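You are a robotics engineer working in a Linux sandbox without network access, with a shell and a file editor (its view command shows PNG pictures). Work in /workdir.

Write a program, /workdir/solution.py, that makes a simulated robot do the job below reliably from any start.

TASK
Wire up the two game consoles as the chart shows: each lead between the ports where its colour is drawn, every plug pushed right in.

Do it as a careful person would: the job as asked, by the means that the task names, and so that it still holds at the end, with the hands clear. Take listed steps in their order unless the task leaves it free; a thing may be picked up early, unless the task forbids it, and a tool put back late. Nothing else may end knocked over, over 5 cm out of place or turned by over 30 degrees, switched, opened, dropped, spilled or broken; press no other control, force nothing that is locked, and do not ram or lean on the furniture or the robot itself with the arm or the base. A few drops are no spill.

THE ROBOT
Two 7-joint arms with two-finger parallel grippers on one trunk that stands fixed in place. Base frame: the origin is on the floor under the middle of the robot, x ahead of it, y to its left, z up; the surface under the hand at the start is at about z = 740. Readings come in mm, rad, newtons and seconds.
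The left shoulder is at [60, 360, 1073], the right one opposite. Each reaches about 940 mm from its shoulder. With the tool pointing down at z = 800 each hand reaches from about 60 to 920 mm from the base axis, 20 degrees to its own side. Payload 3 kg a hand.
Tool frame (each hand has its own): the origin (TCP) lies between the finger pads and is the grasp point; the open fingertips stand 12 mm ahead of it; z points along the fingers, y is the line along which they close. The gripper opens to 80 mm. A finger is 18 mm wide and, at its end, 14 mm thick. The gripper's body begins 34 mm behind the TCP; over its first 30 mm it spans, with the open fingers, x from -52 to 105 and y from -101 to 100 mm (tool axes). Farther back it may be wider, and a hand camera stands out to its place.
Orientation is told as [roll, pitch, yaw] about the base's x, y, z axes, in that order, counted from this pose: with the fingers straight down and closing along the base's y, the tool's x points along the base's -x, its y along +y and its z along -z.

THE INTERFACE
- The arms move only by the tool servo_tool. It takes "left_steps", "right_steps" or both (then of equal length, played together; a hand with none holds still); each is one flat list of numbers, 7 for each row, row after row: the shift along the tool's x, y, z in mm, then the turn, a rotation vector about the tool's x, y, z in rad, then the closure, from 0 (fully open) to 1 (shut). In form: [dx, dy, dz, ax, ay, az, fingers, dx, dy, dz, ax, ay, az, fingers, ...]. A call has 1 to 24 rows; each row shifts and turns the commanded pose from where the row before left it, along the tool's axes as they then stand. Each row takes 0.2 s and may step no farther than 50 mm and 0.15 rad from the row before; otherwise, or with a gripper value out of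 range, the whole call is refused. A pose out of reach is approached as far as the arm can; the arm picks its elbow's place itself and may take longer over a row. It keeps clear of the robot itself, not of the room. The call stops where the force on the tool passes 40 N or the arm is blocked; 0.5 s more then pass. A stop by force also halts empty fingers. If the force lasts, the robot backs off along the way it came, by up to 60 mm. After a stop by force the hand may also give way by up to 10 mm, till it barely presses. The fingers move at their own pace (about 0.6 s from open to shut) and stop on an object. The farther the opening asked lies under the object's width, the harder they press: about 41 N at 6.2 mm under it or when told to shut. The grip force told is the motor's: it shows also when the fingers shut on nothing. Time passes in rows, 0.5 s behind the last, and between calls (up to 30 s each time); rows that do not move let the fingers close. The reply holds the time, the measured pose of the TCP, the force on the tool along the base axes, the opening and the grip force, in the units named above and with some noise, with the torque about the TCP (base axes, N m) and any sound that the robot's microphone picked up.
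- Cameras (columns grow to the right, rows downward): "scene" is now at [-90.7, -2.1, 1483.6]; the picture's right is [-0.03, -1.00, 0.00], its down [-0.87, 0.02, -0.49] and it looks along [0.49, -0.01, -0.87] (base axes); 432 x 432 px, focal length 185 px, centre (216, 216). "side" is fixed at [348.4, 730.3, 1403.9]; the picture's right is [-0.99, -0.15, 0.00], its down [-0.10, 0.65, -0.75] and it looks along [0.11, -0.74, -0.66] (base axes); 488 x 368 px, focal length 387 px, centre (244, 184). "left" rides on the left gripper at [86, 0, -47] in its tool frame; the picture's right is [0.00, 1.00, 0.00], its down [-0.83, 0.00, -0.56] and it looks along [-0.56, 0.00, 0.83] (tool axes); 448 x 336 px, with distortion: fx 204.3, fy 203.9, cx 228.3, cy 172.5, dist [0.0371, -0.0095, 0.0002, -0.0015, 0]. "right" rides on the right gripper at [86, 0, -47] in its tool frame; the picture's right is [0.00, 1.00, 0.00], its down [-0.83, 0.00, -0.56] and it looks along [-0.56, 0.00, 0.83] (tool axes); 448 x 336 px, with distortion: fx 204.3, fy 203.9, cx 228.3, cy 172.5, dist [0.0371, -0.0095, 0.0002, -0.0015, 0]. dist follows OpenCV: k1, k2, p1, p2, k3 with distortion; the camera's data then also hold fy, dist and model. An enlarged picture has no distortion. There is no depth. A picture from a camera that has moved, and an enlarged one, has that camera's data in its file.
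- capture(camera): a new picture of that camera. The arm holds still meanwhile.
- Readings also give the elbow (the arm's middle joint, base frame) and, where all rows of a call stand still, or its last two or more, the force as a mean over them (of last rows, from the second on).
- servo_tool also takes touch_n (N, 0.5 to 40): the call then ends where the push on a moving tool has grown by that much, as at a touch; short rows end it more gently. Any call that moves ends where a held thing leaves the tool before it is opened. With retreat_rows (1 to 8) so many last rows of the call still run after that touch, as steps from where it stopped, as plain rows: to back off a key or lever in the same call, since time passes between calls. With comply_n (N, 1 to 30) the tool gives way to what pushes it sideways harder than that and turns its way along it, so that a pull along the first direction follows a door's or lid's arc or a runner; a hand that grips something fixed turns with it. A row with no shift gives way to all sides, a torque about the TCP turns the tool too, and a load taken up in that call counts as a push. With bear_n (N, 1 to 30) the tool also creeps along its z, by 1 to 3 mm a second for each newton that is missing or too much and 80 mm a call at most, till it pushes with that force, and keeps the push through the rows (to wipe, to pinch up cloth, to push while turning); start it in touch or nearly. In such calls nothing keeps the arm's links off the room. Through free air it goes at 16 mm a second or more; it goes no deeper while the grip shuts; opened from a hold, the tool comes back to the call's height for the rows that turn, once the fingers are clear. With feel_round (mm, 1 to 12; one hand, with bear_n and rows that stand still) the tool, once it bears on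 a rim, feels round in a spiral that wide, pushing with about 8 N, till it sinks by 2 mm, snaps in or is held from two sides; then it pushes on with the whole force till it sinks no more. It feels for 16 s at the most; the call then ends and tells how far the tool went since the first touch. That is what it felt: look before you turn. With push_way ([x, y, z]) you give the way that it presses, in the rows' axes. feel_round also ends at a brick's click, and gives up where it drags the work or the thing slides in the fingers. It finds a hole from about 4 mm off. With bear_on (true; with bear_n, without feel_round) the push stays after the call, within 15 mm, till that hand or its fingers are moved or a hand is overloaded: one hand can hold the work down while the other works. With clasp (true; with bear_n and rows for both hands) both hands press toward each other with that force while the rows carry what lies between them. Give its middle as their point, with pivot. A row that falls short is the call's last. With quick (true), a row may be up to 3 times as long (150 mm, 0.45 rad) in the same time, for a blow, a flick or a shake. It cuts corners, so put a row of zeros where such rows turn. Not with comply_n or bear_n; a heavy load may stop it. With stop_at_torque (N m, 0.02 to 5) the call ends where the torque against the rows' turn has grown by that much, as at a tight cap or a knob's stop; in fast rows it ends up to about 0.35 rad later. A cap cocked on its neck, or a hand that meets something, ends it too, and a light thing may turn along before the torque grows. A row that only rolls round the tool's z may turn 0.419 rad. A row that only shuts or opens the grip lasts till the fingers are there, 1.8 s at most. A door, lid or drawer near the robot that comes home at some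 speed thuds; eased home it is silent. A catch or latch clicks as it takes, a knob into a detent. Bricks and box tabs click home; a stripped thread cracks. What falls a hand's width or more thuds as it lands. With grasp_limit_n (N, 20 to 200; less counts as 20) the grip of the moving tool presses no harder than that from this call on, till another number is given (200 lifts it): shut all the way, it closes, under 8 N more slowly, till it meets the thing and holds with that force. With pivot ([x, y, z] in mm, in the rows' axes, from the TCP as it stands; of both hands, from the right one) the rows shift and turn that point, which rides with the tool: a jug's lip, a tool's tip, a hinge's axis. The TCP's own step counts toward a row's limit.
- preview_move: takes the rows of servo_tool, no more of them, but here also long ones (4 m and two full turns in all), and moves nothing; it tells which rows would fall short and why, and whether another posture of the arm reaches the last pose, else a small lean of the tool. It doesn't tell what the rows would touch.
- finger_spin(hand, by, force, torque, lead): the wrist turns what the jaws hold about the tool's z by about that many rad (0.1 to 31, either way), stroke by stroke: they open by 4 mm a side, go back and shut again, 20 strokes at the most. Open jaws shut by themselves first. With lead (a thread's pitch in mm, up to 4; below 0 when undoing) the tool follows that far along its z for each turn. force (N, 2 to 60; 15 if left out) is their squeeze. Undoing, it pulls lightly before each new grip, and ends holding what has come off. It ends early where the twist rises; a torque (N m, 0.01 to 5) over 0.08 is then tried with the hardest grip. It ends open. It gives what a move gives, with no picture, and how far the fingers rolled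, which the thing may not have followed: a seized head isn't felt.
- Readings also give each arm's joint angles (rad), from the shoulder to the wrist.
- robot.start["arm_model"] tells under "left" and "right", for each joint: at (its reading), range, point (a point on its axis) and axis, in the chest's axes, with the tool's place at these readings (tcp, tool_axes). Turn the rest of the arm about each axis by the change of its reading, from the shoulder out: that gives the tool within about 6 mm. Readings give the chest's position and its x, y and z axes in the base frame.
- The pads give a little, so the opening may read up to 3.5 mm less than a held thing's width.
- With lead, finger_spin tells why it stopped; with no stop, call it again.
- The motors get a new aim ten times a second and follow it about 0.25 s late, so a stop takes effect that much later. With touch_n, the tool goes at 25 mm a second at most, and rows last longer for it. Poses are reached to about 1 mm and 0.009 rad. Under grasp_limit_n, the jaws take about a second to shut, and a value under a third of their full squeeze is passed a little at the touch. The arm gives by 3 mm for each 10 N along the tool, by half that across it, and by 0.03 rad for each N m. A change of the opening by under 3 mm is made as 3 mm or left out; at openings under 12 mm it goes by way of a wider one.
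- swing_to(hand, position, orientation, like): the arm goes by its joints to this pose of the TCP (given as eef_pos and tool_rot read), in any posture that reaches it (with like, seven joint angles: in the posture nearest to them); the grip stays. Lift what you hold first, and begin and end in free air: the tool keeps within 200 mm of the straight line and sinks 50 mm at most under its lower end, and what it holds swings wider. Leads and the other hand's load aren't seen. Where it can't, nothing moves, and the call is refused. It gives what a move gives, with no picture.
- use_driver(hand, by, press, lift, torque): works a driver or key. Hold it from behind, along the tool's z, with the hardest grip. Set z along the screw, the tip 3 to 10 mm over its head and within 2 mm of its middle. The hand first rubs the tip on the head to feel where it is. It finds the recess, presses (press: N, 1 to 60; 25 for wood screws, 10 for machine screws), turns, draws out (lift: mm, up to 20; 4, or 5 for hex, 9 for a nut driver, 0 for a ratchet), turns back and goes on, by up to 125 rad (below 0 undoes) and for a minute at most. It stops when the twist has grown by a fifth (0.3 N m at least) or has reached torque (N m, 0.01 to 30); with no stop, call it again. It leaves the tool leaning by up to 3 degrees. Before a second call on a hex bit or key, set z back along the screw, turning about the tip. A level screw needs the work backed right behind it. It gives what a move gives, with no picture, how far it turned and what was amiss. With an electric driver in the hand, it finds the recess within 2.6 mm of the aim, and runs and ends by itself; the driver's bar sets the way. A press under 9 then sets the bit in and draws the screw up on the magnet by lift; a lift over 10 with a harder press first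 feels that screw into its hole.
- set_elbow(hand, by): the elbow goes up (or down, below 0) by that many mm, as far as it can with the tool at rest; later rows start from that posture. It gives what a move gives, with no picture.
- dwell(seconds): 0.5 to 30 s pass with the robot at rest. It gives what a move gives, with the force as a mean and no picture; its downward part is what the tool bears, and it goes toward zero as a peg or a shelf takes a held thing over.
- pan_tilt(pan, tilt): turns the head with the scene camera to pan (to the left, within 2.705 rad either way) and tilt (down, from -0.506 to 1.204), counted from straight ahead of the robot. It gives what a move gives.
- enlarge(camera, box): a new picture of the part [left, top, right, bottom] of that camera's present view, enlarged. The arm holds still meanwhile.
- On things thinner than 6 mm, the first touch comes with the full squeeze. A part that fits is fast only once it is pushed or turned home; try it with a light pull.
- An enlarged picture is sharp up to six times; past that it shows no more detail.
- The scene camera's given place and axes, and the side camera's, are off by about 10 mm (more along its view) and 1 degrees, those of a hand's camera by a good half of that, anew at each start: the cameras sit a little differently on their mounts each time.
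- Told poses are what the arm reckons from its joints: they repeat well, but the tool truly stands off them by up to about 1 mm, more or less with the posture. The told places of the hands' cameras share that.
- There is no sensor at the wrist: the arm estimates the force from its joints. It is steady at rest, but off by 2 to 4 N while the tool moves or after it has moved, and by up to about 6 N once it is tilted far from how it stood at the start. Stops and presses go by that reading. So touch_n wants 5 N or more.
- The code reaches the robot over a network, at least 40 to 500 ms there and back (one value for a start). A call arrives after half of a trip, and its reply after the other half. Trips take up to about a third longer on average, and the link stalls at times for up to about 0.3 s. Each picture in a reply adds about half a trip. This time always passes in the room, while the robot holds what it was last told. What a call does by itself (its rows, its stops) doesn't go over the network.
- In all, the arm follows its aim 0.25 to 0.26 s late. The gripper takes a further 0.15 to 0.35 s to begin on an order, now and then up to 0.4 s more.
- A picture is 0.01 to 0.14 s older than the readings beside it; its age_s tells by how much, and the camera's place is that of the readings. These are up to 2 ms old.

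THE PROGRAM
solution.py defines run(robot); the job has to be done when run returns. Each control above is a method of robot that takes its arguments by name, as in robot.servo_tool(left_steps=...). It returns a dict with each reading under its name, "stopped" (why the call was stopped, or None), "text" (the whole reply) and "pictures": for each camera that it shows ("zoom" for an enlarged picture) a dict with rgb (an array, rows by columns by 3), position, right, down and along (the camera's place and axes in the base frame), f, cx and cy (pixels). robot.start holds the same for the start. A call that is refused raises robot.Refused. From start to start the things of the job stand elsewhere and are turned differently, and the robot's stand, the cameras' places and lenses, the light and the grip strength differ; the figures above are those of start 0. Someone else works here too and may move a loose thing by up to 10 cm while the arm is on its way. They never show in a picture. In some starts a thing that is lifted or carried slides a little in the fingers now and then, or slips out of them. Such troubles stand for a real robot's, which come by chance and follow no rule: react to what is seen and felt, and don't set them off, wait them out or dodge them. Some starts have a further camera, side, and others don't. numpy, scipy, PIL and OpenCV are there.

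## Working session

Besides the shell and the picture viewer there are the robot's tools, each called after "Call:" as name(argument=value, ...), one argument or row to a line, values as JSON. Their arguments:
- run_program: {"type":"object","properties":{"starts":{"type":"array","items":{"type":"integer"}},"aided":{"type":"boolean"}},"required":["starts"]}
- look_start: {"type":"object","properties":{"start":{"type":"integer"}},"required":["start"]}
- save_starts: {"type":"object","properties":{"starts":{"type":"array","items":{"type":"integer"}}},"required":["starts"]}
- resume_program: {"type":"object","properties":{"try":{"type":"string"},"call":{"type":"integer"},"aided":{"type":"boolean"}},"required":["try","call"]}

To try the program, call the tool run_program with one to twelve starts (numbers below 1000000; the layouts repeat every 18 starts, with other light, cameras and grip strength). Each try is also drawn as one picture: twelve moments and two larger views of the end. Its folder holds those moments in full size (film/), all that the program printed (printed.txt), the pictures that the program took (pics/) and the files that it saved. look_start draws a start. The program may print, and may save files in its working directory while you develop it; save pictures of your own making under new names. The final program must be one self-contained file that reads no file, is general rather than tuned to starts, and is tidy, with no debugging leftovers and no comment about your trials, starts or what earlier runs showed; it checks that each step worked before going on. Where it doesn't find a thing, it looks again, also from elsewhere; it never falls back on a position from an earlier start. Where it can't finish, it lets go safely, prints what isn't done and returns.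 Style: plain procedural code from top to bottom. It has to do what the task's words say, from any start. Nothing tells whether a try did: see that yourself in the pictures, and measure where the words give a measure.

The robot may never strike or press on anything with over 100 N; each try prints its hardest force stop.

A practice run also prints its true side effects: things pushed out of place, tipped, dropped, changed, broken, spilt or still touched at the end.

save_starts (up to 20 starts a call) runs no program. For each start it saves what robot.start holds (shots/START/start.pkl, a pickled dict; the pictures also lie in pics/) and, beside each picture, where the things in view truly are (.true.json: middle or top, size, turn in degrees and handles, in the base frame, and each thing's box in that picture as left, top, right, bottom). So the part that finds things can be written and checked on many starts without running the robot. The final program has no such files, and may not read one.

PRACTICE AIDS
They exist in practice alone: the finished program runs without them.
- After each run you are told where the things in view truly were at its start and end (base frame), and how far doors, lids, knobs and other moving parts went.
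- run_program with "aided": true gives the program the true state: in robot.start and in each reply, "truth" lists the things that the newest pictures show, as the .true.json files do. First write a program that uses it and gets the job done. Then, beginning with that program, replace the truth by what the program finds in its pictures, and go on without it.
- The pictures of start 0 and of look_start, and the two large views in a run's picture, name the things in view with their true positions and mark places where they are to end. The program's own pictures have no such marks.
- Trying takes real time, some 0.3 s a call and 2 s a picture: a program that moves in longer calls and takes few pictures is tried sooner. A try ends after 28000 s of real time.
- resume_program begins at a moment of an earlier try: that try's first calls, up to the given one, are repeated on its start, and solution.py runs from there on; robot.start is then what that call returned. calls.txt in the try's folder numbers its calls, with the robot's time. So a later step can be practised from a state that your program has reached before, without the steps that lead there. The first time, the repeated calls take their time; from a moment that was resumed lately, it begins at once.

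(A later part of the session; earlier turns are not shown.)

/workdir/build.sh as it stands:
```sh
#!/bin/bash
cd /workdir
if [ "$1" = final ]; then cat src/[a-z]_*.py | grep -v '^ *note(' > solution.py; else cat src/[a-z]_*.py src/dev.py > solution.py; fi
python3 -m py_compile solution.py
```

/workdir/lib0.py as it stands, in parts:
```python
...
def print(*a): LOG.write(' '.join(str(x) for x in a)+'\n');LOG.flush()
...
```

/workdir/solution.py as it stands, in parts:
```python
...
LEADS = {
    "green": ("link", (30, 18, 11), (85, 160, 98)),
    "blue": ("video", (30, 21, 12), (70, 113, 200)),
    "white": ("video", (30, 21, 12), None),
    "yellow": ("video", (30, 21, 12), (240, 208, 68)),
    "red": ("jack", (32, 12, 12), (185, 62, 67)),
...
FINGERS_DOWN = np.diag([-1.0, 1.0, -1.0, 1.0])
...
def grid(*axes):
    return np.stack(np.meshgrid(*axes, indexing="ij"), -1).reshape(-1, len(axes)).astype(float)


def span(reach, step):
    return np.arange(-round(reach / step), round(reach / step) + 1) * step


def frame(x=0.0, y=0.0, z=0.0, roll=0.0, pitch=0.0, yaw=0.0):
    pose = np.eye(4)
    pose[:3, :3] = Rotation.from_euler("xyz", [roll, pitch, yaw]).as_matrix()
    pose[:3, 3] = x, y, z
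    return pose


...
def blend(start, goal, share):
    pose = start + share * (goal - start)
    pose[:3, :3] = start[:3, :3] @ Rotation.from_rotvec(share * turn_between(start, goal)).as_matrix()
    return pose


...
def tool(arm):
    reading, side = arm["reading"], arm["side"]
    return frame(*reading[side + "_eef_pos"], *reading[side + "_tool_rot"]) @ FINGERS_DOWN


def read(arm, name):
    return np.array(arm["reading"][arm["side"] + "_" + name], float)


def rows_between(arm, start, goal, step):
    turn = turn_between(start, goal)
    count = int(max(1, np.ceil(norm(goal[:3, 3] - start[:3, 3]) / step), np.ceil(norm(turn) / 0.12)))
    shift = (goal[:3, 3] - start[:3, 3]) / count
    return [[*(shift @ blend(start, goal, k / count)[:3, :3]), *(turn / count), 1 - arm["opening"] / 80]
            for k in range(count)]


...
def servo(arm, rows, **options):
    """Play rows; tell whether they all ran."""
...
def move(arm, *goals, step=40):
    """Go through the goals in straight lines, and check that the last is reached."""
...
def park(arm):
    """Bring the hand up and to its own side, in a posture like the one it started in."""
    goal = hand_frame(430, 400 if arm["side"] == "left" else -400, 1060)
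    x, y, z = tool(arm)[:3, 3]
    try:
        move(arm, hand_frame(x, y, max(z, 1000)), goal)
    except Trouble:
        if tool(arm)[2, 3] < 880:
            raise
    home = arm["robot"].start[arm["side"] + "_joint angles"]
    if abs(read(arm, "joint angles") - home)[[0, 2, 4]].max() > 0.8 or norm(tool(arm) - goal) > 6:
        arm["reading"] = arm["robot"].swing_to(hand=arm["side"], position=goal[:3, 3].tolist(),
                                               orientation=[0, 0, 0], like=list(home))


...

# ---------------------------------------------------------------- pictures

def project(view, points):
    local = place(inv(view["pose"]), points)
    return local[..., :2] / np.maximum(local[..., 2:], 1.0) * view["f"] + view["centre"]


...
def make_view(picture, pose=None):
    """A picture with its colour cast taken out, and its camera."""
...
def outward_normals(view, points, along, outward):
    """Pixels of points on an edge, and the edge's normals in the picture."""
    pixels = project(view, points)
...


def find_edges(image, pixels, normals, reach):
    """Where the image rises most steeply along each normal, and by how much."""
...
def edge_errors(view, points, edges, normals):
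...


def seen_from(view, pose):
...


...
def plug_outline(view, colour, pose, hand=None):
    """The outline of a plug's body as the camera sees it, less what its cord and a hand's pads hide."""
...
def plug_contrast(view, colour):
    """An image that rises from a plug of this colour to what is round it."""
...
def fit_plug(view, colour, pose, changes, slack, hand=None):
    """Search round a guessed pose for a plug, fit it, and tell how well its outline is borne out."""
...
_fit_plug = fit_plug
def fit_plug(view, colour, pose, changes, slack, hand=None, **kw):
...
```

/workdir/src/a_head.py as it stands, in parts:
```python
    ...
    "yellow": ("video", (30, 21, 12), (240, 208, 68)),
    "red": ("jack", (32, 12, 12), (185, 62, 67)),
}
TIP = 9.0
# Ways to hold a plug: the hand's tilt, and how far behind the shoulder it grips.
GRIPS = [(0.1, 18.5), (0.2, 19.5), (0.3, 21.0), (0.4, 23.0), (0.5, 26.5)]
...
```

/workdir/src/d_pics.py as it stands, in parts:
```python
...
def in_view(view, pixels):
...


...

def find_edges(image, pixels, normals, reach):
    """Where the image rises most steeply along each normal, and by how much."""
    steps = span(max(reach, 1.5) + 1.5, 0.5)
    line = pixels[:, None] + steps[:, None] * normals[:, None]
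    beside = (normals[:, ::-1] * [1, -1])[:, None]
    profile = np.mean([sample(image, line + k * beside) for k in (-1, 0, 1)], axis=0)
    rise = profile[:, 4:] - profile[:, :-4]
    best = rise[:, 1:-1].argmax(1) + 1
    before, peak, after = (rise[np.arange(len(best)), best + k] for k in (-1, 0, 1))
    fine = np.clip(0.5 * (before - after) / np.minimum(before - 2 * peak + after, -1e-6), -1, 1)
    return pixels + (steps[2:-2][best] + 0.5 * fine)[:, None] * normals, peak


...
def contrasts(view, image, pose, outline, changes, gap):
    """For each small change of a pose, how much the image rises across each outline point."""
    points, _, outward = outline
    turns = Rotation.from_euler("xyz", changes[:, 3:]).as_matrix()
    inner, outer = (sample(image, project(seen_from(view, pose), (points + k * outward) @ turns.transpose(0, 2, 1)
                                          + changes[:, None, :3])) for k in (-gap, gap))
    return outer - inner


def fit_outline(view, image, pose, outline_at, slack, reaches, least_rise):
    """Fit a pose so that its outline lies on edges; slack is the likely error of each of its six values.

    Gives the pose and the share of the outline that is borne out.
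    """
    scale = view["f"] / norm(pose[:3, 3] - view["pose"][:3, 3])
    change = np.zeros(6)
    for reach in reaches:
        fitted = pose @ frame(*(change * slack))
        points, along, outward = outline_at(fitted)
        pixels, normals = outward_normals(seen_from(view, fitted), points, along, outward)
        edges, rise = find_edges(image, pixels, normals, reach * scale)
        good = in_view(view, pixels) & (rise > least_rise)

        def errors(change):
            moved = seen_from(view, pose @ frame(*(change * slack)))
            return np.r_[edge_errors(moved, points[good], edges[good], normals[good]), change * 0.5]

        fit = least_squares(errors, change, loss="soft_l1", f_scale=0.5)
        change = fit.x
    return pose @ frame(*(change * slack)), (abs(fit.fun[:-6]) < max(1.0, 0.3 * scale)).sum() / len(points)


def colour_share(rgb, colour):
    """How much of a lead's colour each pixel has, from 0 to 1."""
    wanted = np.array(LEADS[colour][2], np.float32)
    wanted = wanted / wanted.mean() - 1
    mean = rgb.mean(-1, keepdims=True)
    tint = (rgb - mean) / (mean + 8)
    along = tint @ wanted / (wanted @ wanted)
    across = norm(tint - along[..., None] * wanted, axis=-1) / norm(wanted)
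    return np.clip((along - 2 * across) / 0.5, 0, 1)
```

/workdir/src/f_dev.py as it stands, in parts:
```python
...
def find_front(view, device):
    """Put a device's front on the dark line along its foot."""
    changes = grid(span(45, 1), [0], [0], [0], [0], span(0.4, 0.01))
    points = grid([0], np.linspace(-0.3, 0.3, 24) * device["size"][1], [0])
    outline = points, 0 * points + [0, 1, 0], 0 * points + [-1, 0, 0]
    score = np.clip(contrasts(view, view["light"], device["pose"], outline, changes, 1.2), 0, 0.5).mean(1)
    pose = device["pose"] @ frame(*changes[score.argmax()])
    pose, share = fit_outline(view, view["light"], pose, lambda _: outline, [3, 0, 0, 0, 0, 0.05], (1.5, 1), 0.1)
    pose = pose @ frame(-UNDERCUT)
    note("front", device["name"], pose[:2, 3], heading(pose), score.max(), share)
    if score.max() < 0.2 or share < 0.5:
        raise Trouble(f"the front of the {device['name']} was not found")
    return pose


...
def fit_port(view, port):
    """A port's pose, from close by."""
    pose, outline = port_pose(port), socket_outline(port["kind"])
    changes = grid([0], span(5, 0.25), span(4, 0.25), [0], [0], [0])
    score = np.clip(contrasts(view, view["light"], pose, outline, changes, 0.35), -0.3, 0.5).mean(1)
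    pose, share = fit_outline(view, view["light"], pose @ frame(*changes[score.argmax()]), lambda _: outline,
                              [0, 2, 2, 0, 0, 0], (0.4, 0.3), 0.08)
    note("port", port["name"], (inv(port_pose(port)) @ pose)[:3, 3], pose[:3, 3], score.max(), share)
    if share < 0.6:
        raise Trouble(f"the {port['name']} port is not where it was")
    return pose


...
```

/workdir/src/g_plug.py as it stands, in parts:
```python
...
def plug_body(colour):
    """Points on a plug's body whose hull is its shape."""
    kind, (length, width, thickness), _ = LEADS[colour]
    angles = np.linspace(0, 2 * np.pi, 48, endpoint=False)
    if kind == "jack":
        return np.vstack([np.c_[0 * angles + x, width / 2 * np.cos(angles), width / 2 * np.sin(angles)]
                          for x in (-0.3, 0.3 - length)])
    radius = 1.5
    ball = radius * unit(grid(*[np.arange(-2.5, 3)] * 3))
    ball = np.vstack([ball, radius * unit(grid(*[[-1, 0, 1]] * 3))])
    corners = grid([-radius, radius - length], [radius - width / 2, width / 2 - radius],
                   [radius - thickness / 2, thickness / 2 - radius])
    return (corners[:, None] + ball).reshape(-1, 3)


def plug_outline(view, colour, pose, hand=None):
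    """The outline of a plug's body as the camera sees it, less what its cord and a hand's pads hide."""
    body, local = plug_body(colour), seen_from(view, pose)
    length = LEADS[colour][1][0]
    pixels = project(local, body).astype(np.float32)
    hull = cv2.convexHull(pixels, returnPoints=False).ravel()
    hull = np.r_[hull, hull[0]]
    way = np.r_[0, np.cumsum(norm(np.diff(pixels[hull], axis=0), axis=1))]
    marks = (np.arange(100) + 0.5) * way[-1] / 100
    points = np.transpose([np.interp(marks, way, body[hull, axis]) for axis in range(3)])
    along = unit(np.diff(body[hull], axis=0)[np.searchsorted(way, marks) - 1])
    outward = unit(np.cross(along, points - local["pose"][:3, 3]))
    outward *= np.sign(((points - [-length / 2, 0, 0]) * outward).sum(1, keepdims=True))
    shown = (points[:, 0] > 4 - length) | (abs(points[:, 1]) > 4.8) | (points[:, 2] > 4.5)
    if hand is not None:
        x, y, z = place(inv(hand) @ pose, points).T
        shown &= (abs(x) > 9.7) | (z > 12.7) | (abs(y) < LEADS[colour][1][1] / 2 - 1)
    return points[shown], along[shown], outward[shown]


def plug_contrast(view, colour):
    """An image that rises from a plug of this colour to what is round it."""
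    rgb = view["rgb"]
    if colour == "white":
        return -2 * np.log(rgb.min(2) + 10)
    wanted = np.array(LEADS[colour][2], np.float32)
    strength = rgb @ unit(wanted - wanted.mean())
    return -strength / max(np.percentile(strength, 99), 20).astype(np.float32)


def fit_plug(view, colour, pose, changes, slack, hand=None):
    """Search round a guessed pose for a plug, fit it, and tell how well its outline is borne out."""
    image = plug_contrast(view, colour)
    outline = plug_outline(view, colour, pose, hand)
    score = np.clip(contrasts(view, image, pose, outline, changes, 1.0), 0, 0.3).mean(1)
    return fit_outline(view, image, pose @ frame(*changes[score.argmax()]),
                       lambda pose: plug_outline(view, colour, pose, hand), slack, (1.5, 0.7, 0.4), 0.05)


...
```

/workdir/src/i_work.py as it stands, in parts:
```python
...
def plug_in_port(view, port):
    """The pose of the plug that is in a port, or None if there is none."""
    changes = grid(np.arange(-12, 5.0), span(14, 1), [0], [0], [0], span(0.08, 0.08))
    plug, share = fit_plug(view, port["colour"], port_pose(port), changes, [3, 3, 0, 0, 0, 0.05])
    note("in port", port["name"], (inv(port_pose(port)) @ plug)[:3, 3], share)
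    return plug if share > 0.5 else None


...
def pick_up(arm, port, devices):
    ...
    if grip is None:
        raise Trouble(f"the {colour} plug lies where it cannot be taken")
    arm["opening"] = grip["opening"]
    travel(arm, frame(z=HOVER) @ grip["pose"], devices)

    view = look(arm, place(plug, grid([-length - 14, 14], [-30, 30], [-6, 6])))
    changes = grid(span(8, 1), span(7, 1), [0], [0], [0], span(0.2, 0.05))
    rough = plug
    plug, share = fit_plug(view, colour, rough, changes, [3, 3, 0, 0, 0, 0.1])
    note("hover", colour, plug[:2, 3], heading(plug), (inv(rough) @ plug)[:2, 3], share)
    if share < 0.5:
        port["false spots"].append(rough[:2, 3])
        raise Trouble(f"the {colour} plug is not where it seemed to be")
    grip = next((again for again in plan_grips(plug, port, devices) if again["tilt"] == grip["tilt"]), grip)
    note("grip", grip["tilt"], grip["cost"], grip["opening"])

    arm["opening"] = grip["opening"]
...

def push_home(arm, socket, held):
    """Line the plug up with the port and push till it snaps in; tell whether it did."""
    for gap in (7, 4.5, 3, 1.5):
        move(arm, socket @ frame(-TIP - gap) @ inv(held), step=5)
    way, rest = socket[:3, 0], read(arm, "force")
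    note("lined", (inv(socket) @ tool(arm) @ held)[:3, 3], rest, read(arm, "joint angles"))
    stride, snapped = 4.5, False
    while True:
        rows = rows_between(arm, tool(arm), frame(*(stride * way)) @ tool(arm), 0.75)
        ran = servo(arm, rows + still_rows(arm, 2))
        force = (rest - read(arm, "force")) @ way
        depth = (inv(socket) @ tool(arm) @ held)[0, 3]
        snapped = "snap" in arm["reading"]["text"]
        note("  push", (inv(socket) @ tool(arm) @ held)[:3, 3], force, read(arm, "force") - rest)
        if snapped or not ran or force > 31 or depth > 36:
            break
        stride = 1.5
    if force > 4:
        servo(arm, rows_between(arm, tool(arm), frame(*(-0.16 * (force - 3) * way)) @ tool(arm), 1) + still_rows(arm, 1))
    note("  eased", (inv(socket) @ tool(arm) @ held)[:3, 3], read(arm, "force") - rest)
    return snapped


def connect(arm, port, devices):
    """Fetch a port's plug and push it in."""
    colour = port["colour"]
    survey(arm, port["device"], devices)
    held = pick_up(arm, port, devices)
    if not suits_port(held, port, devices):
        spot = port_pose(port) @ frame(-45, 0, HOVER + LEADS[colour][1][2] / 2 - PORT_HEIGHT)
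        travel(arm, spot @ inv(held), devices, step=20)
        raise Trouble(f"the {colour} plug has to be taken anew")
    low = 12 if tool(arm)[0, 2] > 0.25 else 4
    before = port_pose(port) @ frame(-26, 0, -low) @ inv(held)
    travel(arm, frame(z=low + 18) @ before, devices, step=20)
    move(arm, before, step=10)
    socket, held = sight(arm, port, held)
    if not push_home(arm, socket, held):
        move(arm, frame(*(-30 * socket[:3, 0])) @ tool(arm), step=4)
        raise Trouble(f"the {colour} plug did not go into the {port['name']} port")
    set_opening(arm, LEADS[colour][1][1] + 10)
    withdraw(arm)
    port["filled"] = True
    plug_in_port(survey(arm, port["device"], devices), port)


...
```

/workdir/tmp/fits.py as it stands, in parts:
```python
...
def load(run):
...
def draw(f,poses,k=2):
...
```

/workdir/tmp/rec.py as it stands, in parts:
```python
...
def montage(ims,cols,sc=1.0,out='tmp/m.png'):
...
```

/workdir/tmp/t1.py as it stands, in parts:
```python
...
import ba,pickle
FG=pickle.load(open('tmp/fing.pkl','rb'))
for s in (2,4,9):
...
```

View /workdir/tmp/m.png

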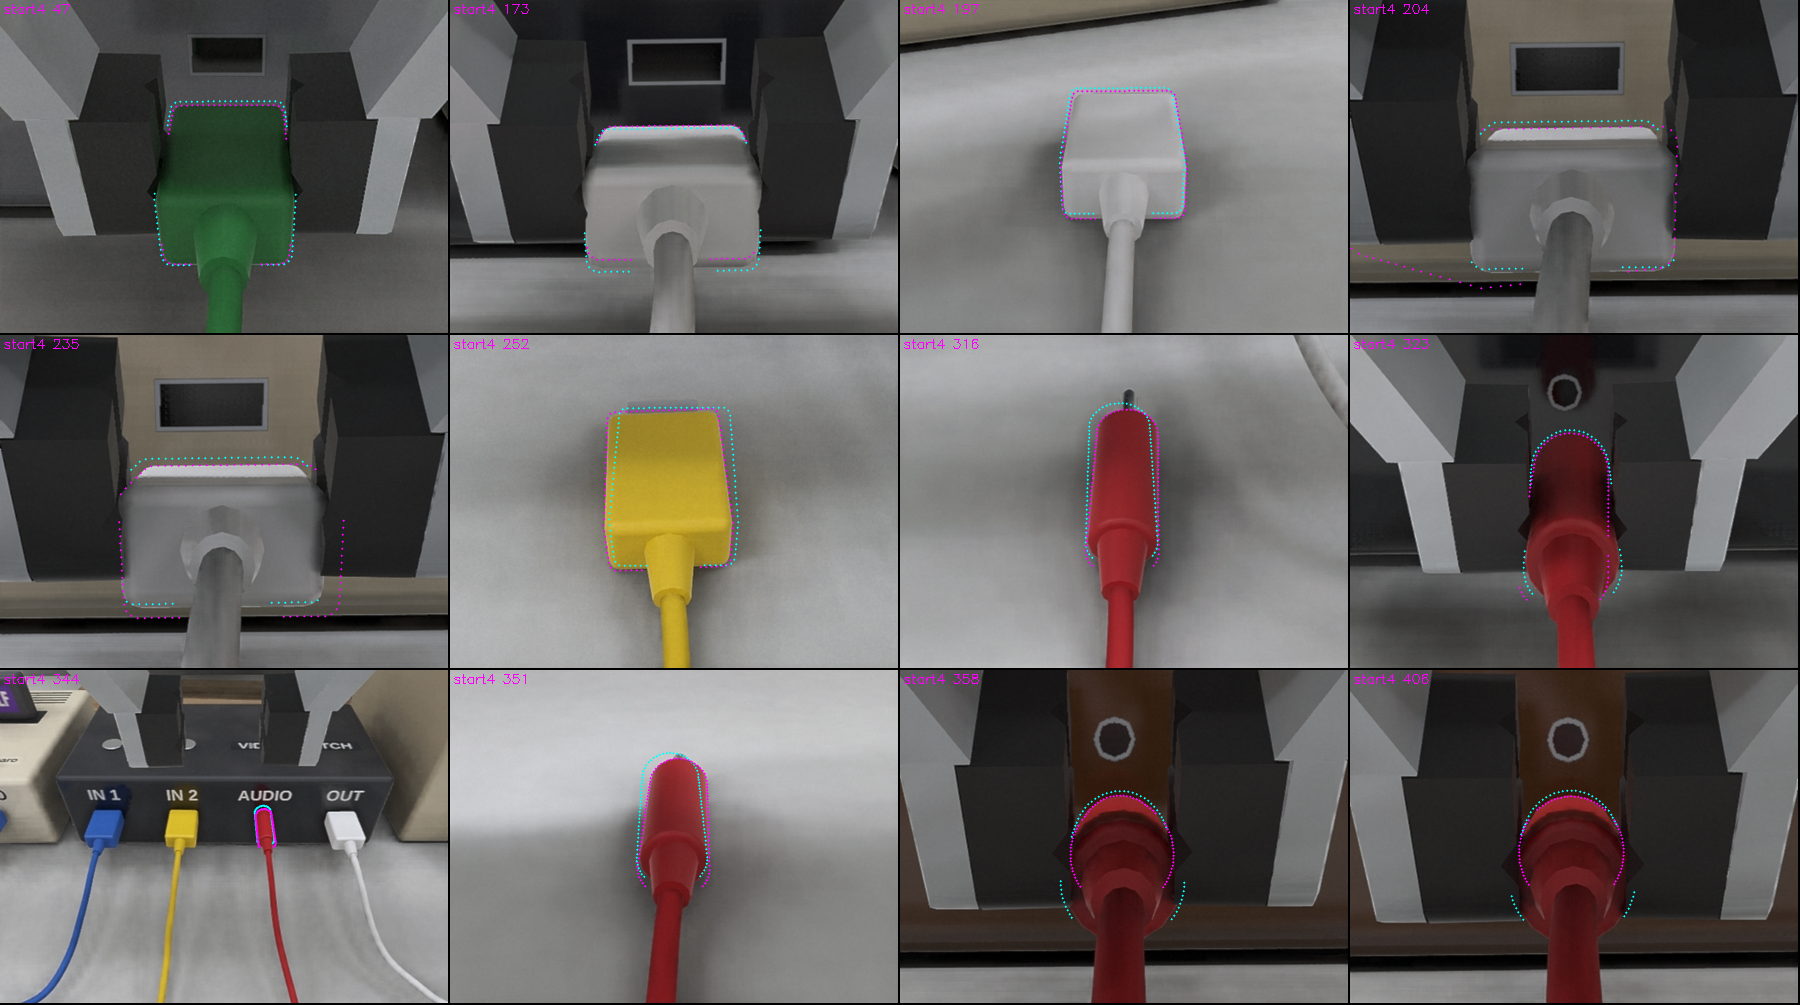

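```bash
cd /workdir; cat > tmp/dims.py <<'E'
import sys; sys.path[:0]=['/workdir','/workdir/tmp']
from solution import *
import solution as S,ba,pickle,fits,rec
FG=pickle.load(open('tmp/fing.pkl','rb'))
ims=[]
for c,(x,y,yaw) in (('green',(597,330,-117)),('red',(625,-37,-100)),('blue',(644,180,-88))):
    V=[]
    for n in ('top','side','hover'):
        d=pickle.load(open(f'runs/006_start4/{c}_{n}.pkl','rb'))
        h=min(('left','right'),key=lambda h:norm(np.array(d['state'][h+'_eef_pos'])-d['pictures']['zoom']['position']))
        v=ba.load('runs/006_start4',c,n) if 0 else None
        st=d['state'];T=frame(*st[h+'_eef_pos'],*st[h+'_tool_rot'])@FINGERS_DOWN
        M=np.eye(4);M[:3,:3]=ba.NOM@Rotation.from_rotvec(FG[4,h][3:]/100).as_matrix();M[:3,3]=ba.T0+FG[4,h][:3]
        V.append(make_view(d['pictures']['zoom'],T@M))
    tr=[t for t in d['truth'] if t['name']==c+' plug']
    t=min(tr,key=lambda t:norm(project(V[0],np.array(t['centre']))-[224,166]));print(t)
    k,dims,col=LEADS[c];dims=np.array(dims,float)
    P=[fit_plug(v,c,frame(*t['centre'],yaw=np.radians(t['yaw']+90))@frame(16),grid(span(4,1),span(4,1),[0],[0],[0],[0]),[3,3,0,0,0,.1])[0] for v in V]
    for it in range(5):
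        LEADS[c]=(k,tuple(dims),col);obs=[]
        for v,p in zip(V,P):
            pts,al,out=plug_outline(v,c,p);px,n=outward_normals(seen_from(v,p),pts,al,out);e,r=find_edges(plug_contrast(v,c),px,n,5);obs.append((pts,e,n))
        def f(u):
            d=dims+u[:3]
            if k=='jack': d[2]=d[1]
            return np.concatenate([edge_errors(seen_from(v,p@frame(u[3+3*i],u[4+3*i],(d[2]-dims[2])/2,0,0,u[5+3*i])),pts*d/dims,e,n) for i,(v,p,(pts,e,n)) in enumerate(zip(V,P,obs))]+[u[:3]*.01])
        r=least_squares(f,np.zeros(12),loss='soft_l1',f_scale=.3);u=r.x;new=dims+u[:3]
        if k=='jack': new[2]=new[1]
        P=[p@frame(u[3+3*i],u[4+3*i],0,0,0,u[5+3*i]) for i,p in enumerate(P)];dims=new
        for p in P:p[2,3]=740+dims[2]/2
    print(c,dims,np.median(abs(r.fun)),[p[:2,3] for p in P])
    LEADS[c]=(k,tuple(dims),col)
    for v,p in zip(V,P): ims.append(fits.draw(dict(view=v,colour=c,hand=None,run='    ',call=0),[p]))
rec.montage([(a,b[100:560,220:680],c) for a,b,c in ims[::3]+ims[2::3]],6,.65)
E
python3 tmp/dims.py
```

```text
{'name': 'green plug', 'centre': [597.0, 330.0, 745.0], 'size': [18.0, 11.0, 49.0], 'yaw': -117.0, 'tilt': 90, 'foot_top_z': [740.0, 751.0]}
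green [29.48 17.73 10.52] 0.10797560918671026 [array([610.5, 324. ]), array([610.47, 323.72]), array([610.33, 323.8 ])]
{'name': 'red plug', 'centre': [625.0, -37.0, 746.0], 'size': [12.0, 12.0, 54.0], 'yaw': -100.0, 'tilt': 90, 'foot_top_z': [740.0, 752.0]}
red [30.   11.78 11.78] 0.0609919690439164 [array([638.17, -38.73]), array([638.2 , -39.33]), array([638.31, -38.86])]
{'name': 'blue plug', 'centre': [644.0, 180.0, 746.0], 'size': [21.0, 12.0, 49.0], 'yaw': -88.0, 'tilt': 90, 'foot_top_z': [740.0, 752.0]}
blue [29.45 20.77 11.49] 0.10832872511008779 [array([659.39, 180.48]), array([659.22, 179.99]), array([659.33, 180.19])]
```

View /workdir/tmp/m.png

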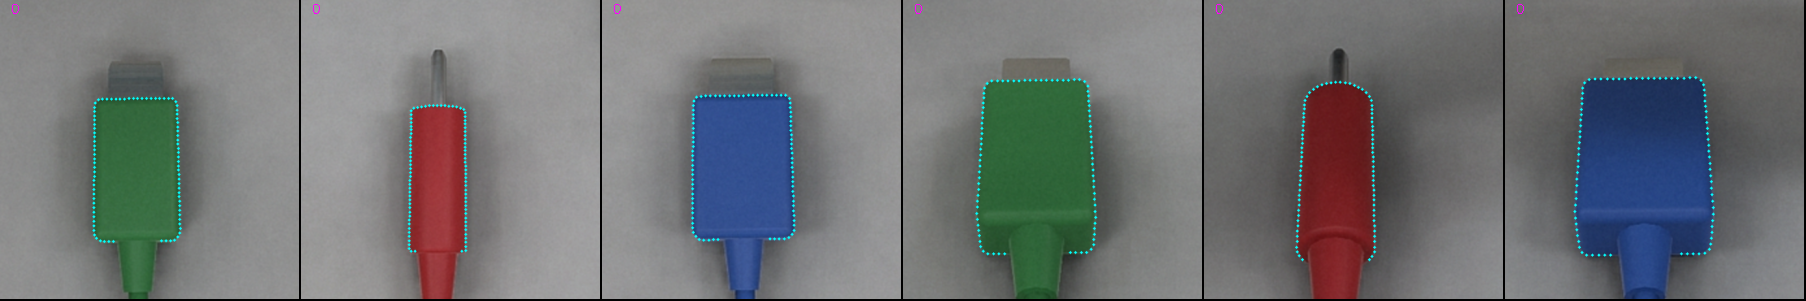

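```bash
cd /workdir; python3 - <<'E'
s=open('src/d_pics.py').read()
s=s.replace('''    rise = profile[:, 4:] - profile[:, :-4]
''','''    rise = change_of(profile[:, :-4], profile[:, 4:])
''')
s=s.replace('''def find_edges(''','''def change_of(inner, outer):
    """The rise from one set of samples to another, or for colour samples how far they differ."""
    return norm(outer - inner, axis=-1) if inner.ndim == 3 else outer - inner


def find_edges(''')
s=s.replace("    return outer - inner\n\n\ndef fit_outline","    return change_of(inner, outer)\n\n\ndef fit_outline")
old=s[s.index('def fit_outline'):s.index('def colour_share')]
new='''def fit_outline(view, image, pose, start, outline_at, slack, reaches, least_rise):
    """Change a pose, beginning with the change start, so that its outline lies on edges.

    slack is the likely error of each of the pose's six values. Gives the fitted pose
    and the share of the outline that the picture bears out.
    """
    scale = view["f"] / norm(pose[:3, 3] - view["pose"][:3, 3])
    grain = max(0.12 * scale, 0.4)
    slack = np.array(slack, float)
    change = np.array(start, float)
    for reach in reaches:
        points, along, outward = outline_at(pose @ frame(*change))
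        pixels, normals = outward_normals(seen_from(view, pose @ frame(*change)), points, along, outward)
        edges, rise = find_edges(image, pixels, normals, reach * scale)
        good = in_view(view, pixels) & (rise > least_rise)

        def errors(change):
            return edge_errors(seen_from(view, pose @ frame(*change)), points, edges, normals) / grain

        for _ in range(4):
            error = errors(change)
            slopes = np.transpose([errors(change + 0.01 * step) - error for step in np.diag(slack)]) / 0.01
            weighted = slopes.T * (good * 8 / len(points) / (1 + (error * grain / (0.4 * reach * scale)) ** 2))
            pull = weighted @ error + change / np.maximum(slack, 1e-9)
            change -= slack * np.linalg.solve(weighted @ slopes + np.eye(6), pull * (slack > 0))
    return pose @ frame(*change), np.mean(good & (abs(errors(change)) < 2.5))


'''
s=s.replace(old,new);open('src/d_pics.py','w').write(s)
s=open('src/f_dev.py').read()
s=s.replace('''    pose = device["pose"] @ frame(*changes[score.argmax()])
    pose, share = fit_outline(view, view["light"], pose, lambda _: outline, [3, 0, 0, 0, 0, 0.05], (1.5, 1), 0.1)''','''    pose, share = fit_outline(view, view["light"], device["pose"], changes[score.argmax()], lambda _: outline,
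                              [30, 0, 0, 0, 0, 0.3], (1.5, 1), 0.1)''')
s=s.replace('''view["light"], pose @ frame(*changes[score.argmax()]), lambda _: outline,
                              [0, 2, 2, 0, 0, 0]''','''view["light"], pose, changes[score.argmax()], lambda _: outline,
                              [0, 3, 3, 0, 0, 0]''')
open('src/f_dev.py','w').write(s)
s=open('src/g_plug.py').read()
s=s.replace('''    kind, (length, width, thickness), _ = LEADS[colour]
    angles''','''    kind, size, _ = LEADS[colour]
    length, width, thickness = np.array(size) - 0.2
    angles''').replace("radius = 1.5","radius = 2.0")
s=s.replace('''        return -2 * np.log(rgb.min(2) + 10)''','''        return 1.5 * np.log(rgb + 10)''')
s=s.replace('''    score = np.clip(contrasts(view, image, pose, outline, changes, 1.0), 0, 0.3).mean(1)
    return fit_outline(view, image, pose @ frame(*changes[score.argmax()]),
                       lambda pose: plug_outline(view, colour, pose, hand), slack, (1.5, 0.7, 0.4), 0.05)''','''    score = np.clip(contrasts(view, image, pose, outline, changes, 0.7), 0, 0.2).mean(1)
    score -= 0.008 * norm(changes / np.maximum(slack, 1e-9), axis=1)
    return fit_outline(view, image, pose, changes[score.argmax()],
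                       lambda pose: plug_outline(view, colour, pose, hand), slack, (1.2, 0.7, 0.4), 0.04)''')
s=s.replace('''    shown = (points[:, 0] > 4 - length) | (abs(points[:, 1]) > 4.8) | (points[:, 2] > 4.5)''','''    shown = (points[:, 0] > 4 - length) | (abs(points[:, 1]) > 4.2) | (points[:, 2] > 3)''')
open('src/g_plug.py','w').write(s)
s=open('src/a_head.py').read()
s=s.replace('(32, 12, 12)','(30, 12, 12)').replace('TIP = 9.0\n','TIPS = {"jack": 12.0, "link": 8.5, "video": 8.5}\n');open('src/a_head.py','w').write(s)
s=open('src/i_work.py').read()
s=s.replace('''def push_home(arm, socket, held):''','''def push_home(arm, socket, held, tip):''').replace('''    for gap in (7, 4.5, 3, 1.5):
        move(arm, socket @ frame(-TIP - gap) @ inv(held), step=5)
    way, rest = socket[:3, 0], read(arm, "force")
''','''    way = socket[:3, 0]
    move(arm, socket @ frame(-tip - 9) @ inv(held), step=5)
    for gap in (6.5, 4.5, 3, 1.5):
        goal = socket @ frame(-tip - gap) @ inv(held)
        ahead = frame(*(way * ((goal - tool(arm))[:3, 3] @ way))) @ tool(arm)
        move(arm, blend(ahead, goal, 0.6), step=5)
    rest = read(arm, "force")
''').replace('''push_home(arm, socket, held):
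        move(arm, frame(*(-30 * socket[:3, 0])) @ tool(arm), step=4)''','''push_home(arm, socket, held, TIPS[port["kind"]]):
        servo(arm, rows_between(arm, tool(arm), frame(*(-30 * socket[:3, 0])) @ tool(arm), 4))''')
s=s.replace("frame(-26, 0, -low)","frame(-28, 0, -low)").replace("[3, 3, 0, 0, 0, 0.1])","[5, 5, 0, 0, 0, 0.15])").replace("[3, 3, 0, 0, 0, 0.05])","[6, 8, 0, 0, 0, 0.05])")
open('src/i_work.py','w').write(s)
E
./build.sh; cat > tmp/t4.py <<'E'
import sys; sys.path[:0]=['/workdir','/workdir/tmp']
from solution import *
import solution as S,fits,rec
ims=[]
for run in sys.argv[2:]:
  for f in fits.load(run):
    kind='held' if f['hand'] is not None else 'hover' if f['pose'][2,3]<760 else 'port'
    if kind not in sys.argv[1]: continue
    sl={'held':[2,.7,2,0,.05,.02],'hover':[5,5,0,0,0,.15],'port':[6,8,0,0,0,.05]}[kind]
    p,sh=S._fit_plug(f['view'],f['colour'],f['pose'],f['changes'],sl,f['hand']);d=inv(f['pose'])@p
    print(run[4:],f['call'],kind,f['colour'][:3],'t%.1f'%f['hand'][0,2] if kind=='held' else '',d[:3,3].round(1),(Rotation.from_matrix(d[:3,:3]).as_euler('xyz')[1:]*100).round(1),round(sh,2))
    ims.append(fits.draw(f,[f['pose'],p]))
rec.montage(ims[:15],5,.4)
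E
python3 tmp/t4.py held,port 013_start4; python3 tmp/t4.py hover 013_start4 | awk '{printf "%s ",$NF}'; python3 tmp/t4.py held 013_start4 >/dev/null
```

```text
start4 47 held gre t0.1 [-0.1 -0.  -0.3] [-0.2 -0.3] 1.0
start4 64 port gre  [ 0.7 -0.5  0. ] [0.  0.7] 1.0
start4 78 held gre t0.1 [ 0.2 -0.  -0.3] [ 0.3 -0.4] 1.0
start4 95 port gre  [-0.   0.1  0. ] [0.  1.5] 0.97
start4 109 held blu t0.1 [-0.2  0.   1.1] [-0.8 -0. ] 1.0
start4 128 port blu  [ 0.7 -0.5  0. ] [ 0. -1.] 1.0
start4 142 held blu t0.1 [-0.8  0.  -0.3] [0.1 0.1] 1.0
start4 158 port blu  [-1.   0.1  0. ] [ 0.  -0.6] 0.97
start4 173 held whi t0.4 [-0.7 -0.2  0.6] [ 2.9 -0.9] 0.93
start4 190 port whi  [-0.9 -0.   0. ] [0.  1.2] 0.77
start4 204 held whi t0.5 [ 0.3 -0.3 -0.6] [-0.6 -1. ] 0.98
start4 235 held whi t0.5 [ 0.6 -0.2 -0.7] [-0.3 -0.5] 1.0
start4 244 port whi  [0.2 1.  0. ] [ 0.  -0.9] 0.99
start4 259 held yel t0.1 [-0.6  0.1  1.1] [-0.2  0.2] 1.0
start4 277 port yel  [0.8 1.1 0. ] [0.  0.5] 1.0
start4 291 held yel t0.1 [0.5 0.  1. ] [-0.  -0.1] 1.0
start4 308 port yel  [-1.3  0.6  0. ] [0.  0.9] 1.0
start4 323 held red t0.2 [ 0.9 -0.1 -0.7] [ 0.3 -0.2] 0.93
start4 344 port red  [-3.8 -0.3  0. ] [0.  0.5] 1.0
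start4 358 held red t0.5 [ 0.2 -0.1 -0.5] [ 1.2 -0. ] 0.98
start4 406 held red t0.5 [-0.4 -0.  -0.5] [ 0.7 -0. ] 1.0
start4 451 held red t0.5 [-0.2 -0.  -0.6] [ 0.9 -0.1] 1.0
1.0 1.0 1.0 1.0 0.97 0.98 0.99 1.0 1.0 1.0 0.98 1.0 1.0 
```

View /workdir/tmp/m.png

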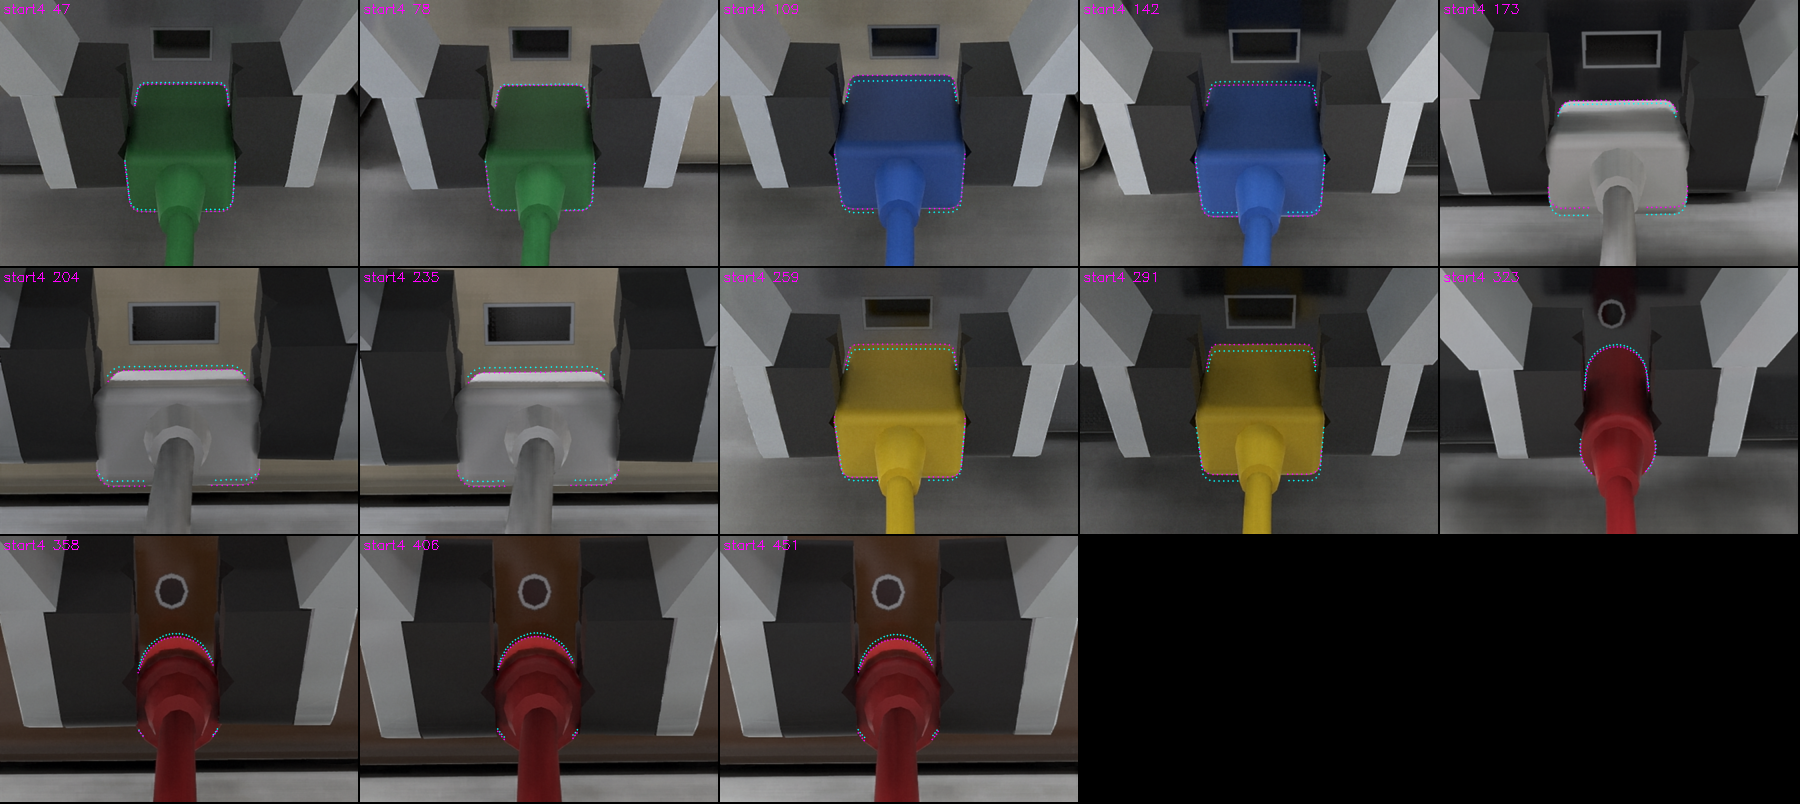

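```bash
cd /workdir && ./build.sh && wc -l src/*.py solution.py && cat src/a_head.py src/b_geom.py src/c_move.py
```

```text
   51 src/a_head.py
   44 src/b_geom.py
   69 src/c_move.py
  131 src/d_pics.py
   39 src/dev.py
   62 src/e_calib.py
  120 src/f_dev.py
   94 src/g_plug.py
   69 src/h_plan.py
  173 src/i_work.py
   42 src/z_run.py
  894 solution.py
 1788 total
"""Wire the two game consoles as the chart shows.

Lengths are in mm, angles in rad, and poses are 4 x 4 matrices in the base frame.
Plugs, ports and devices share one convention: x is the way a plug goes in, z is up.
A plug's origin is the middle of its shoulder, so a seated plug has its port's pose.
"""
import itertools

import cv2
import numpy as np
from numpy.linalg import inv, norm
from scipy.optimize import least_squares
from scipy.spatial.transform import Rotation

TABLE = 740.0
PORT_HEIGHT = 33.3
UNDERCUT = 2.2  # the shadow under a device begins this far behind its front

# From left to right: name, rough place beside the switch, (depth, width, height), ports.
DEVICES = [
    ("grey console", 390, (170, 150, 68), [("VIDEO", 35), ("LINK", -35)]),
    ("cream console", 217, (170, 150, 68), [("LINK", 35), ("VIDEO", -35)]),
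    ("switch", 0, (130, 235, 70), [("IN 1", 87), ("IN 2", 30), ("AUDIO", -30), ("OUT", -87)]),
    ("monitor", -226, (200, 176, 202), [("VIDEO", 28)]),
    ("speaker", -388, (130, 105, 172), [("AUDIO", 0)]),
]

# Half the width and half the height of a port's opening.
SOCKETS = {"jack": (2.15, 2.15), "link": (6.62, 2.86), "video": (7.57, 2.86)}
# The kind of plug, its body's (length, width, thickness), and its look in neutral light.
LEADS = {
    "green": ("link", (30, 18, 11), (85, 160, 98)),
    "blue": ("video", (30, 21, 12), (70, 113, 200)),
    "white": ("video", (30, 21, 12), None),
    "yellow": ("video", (30, 21, 12), (240, 208, 68)),
    "red": ("jack", (30, 12, 12), (185, 62, 67)),
}
TIPS = {"jack": 12.0, "link": 8.5, "video": 8.5}
# Ways to hold a plug: the hand's tilt, and how far behind the shoulder it grips.
GRIPS = [(0.1, 18.5), (0.2, 19.5), (0.3, 21.0), (0.4, 23.0), (0.5, 26.5)]
HOVER = 45.0
# Where the ten ports are drawn across the chart.
CHART_SLOTS = np.array([0, 0.102, 0.225, 0.33, 0.445, 0.536, 0.625, 0.716, 0.85, 1])

FINGERS_DOWN = np.diag([-1.0, 1.0, -1.0, 1.0])


class Trouble(Exception):
    """A step did not work out."""


# ---------------------------------------------------------------- geometry

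def unit(vectors):
    return vectors / np.maximum(norm(vectors, axis=-1, keepdims=True), 1e-9)


def grid(*axes):
    return np.stack(np.meshgrid(*axes, indexing="ij"), -1).reshape(-1, len(axes)).astype(float)


def span(reach, step):
    return np.arange(-round(reach / step), round(reach / step) + 1) * step


def frame(x=0.0, y=0.0, z=0.0, roll=0.0, pitch=0.0, yaw=0.0):
    pose = np.eye(4)
    pose[:3, :3] = Rotation.from_euler("xyz", [roll, pitch, yaw]).as_matrix()
    pose[:3, 3] = x, y, z
    return pose


def hand_frame(x, y, z, tilt=0.0, yaw=0.0):
    """A tool pose with the fingers down, their tips swung forward by tilt."""
    return frame(x, y, z, pitch=-tilt, yaw=yaw) @ FINGERS_DOWN


def place(pose, points):
    return np.asarray(points, float) @ pose[:3, :3].T + pose[:3, 3]


def heading(pose):
    return np.arctan2(pose[1, 0], pose[0, 0])


def turn_between(start, goal):
    return Rotation.from_matrix(start[:3, :3].T @ goal[:3, :3]).as_rotvec()


def blend(start, goal, share):
    pose = start + share * (goal - start)
    pose[:3, :3] = start[:3, :3] @ Rotation.from_rotvec(share * turn_between(start, goal)).as_matrix()
    return pose


# ---------------------------------------------------------------- moving

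def tool(arm):
    reading, side = arm["reading"], arm["side"]
    return frame(*reading[side + "_eef_pos"], *reading[side + "_tool_rot"]) @ FINGERS_DOWN


def read(arm, name):
    return np.array(arm["reading"][arm["side"] + "_" + name], float)


def rows_between(arm, start, goal, step):
    turn = turn_between(start, goal)
    count = int(max(1, np.ceil(norm(goal[:3, 3] - start[:3, 3]) / step), np.ceil(norm(turn) / 0.12)))
    shift = (goal[:3, 3] - start[:3, 3]) / count
    return [[*(shift @ blend(start, goal, k / count)[:3, :3]), *(turn / count), 1 - arm["opening"] / 80]
            for k in range(count)]


def still_rows(arm, count):
    return [[0, 0, 0, 0, 0, 0, 1 - arm["opening"] / 80]] * count


def servo(arm, rows, **options):
    """Play rows; tell whether they all ran."""
    for first in range(0, len(rows), 24):
        steps = [float(value) for value in np.ravel(rows[first:first + 24])]
        arm["reading"] = arm["robot"].servo_tool(**{arm["side"] + "_steps": steps}, **options)
        if arm["reading"]["stopped"]:
            return False
    return True


def move(arm, *goals, step=40):
    """Go through the goals in straight lines, and check that the last is reached."""
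    poses = [tool(arm), *goals]
    rows = [row for start, goal in zip(poses, goals) for row in rows_between(arm, start, goal, step)]
    servo(arm, rows + still_rows(arm, 1))
    if norm(tool(arm)[:3, 3] - goals[-1][:3, 3]) > 6 or norm(turn_between(tool(arm), goals[-1])) > 0.05:
        raise Trouble(f"the {arm['side']} hand did not get where it was sent")


def set_opening(arm, opening):
    arm["opening"] = opening
    servo(arm, still_rows(arm, 3))


def park(arm):
    """Bring the hand up and to its own side, in a posture like the one it started in."""
    goal = hand_frame(430, 400 if arm["side"] == "left" else -400, 1060)
    x, y, z = tool(arm)[:3, 3]
    try:
        move(arm, hand_frame(x, y, max(z, 1000)), goal)
    except Trouble:
        if tool(arm)[2, 3] < 880:
            raise
    home = arm["robot"].start[arm["side"] + "_joint angles"]
    if abs(read(arm, "joint angles") - home)[[0, 2, 4]].max() > 0.8 or norm(tool(arm) - goal) > 6:
        arm["reading"] = arm["robot"].swing_to(hand=arm["side"], position=goal[:3, 3].tolist(),
                                               orientation=[0, 0, 0], like=list(home))


def in_reach(arm, *goals):
    poses = [tool(arm), *goals]
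    rows = [[*(inv(start) @ goal)[:3, 3], *turn_between(start, goal), 0] for start, goal in zip(poses, goals)]
    reply = arm["robot"].preview_move(**{arm["side"] + "_steps": [float(value) for value in np.ravel(rows)]})
    return "fall short" not in reply["text"]
```

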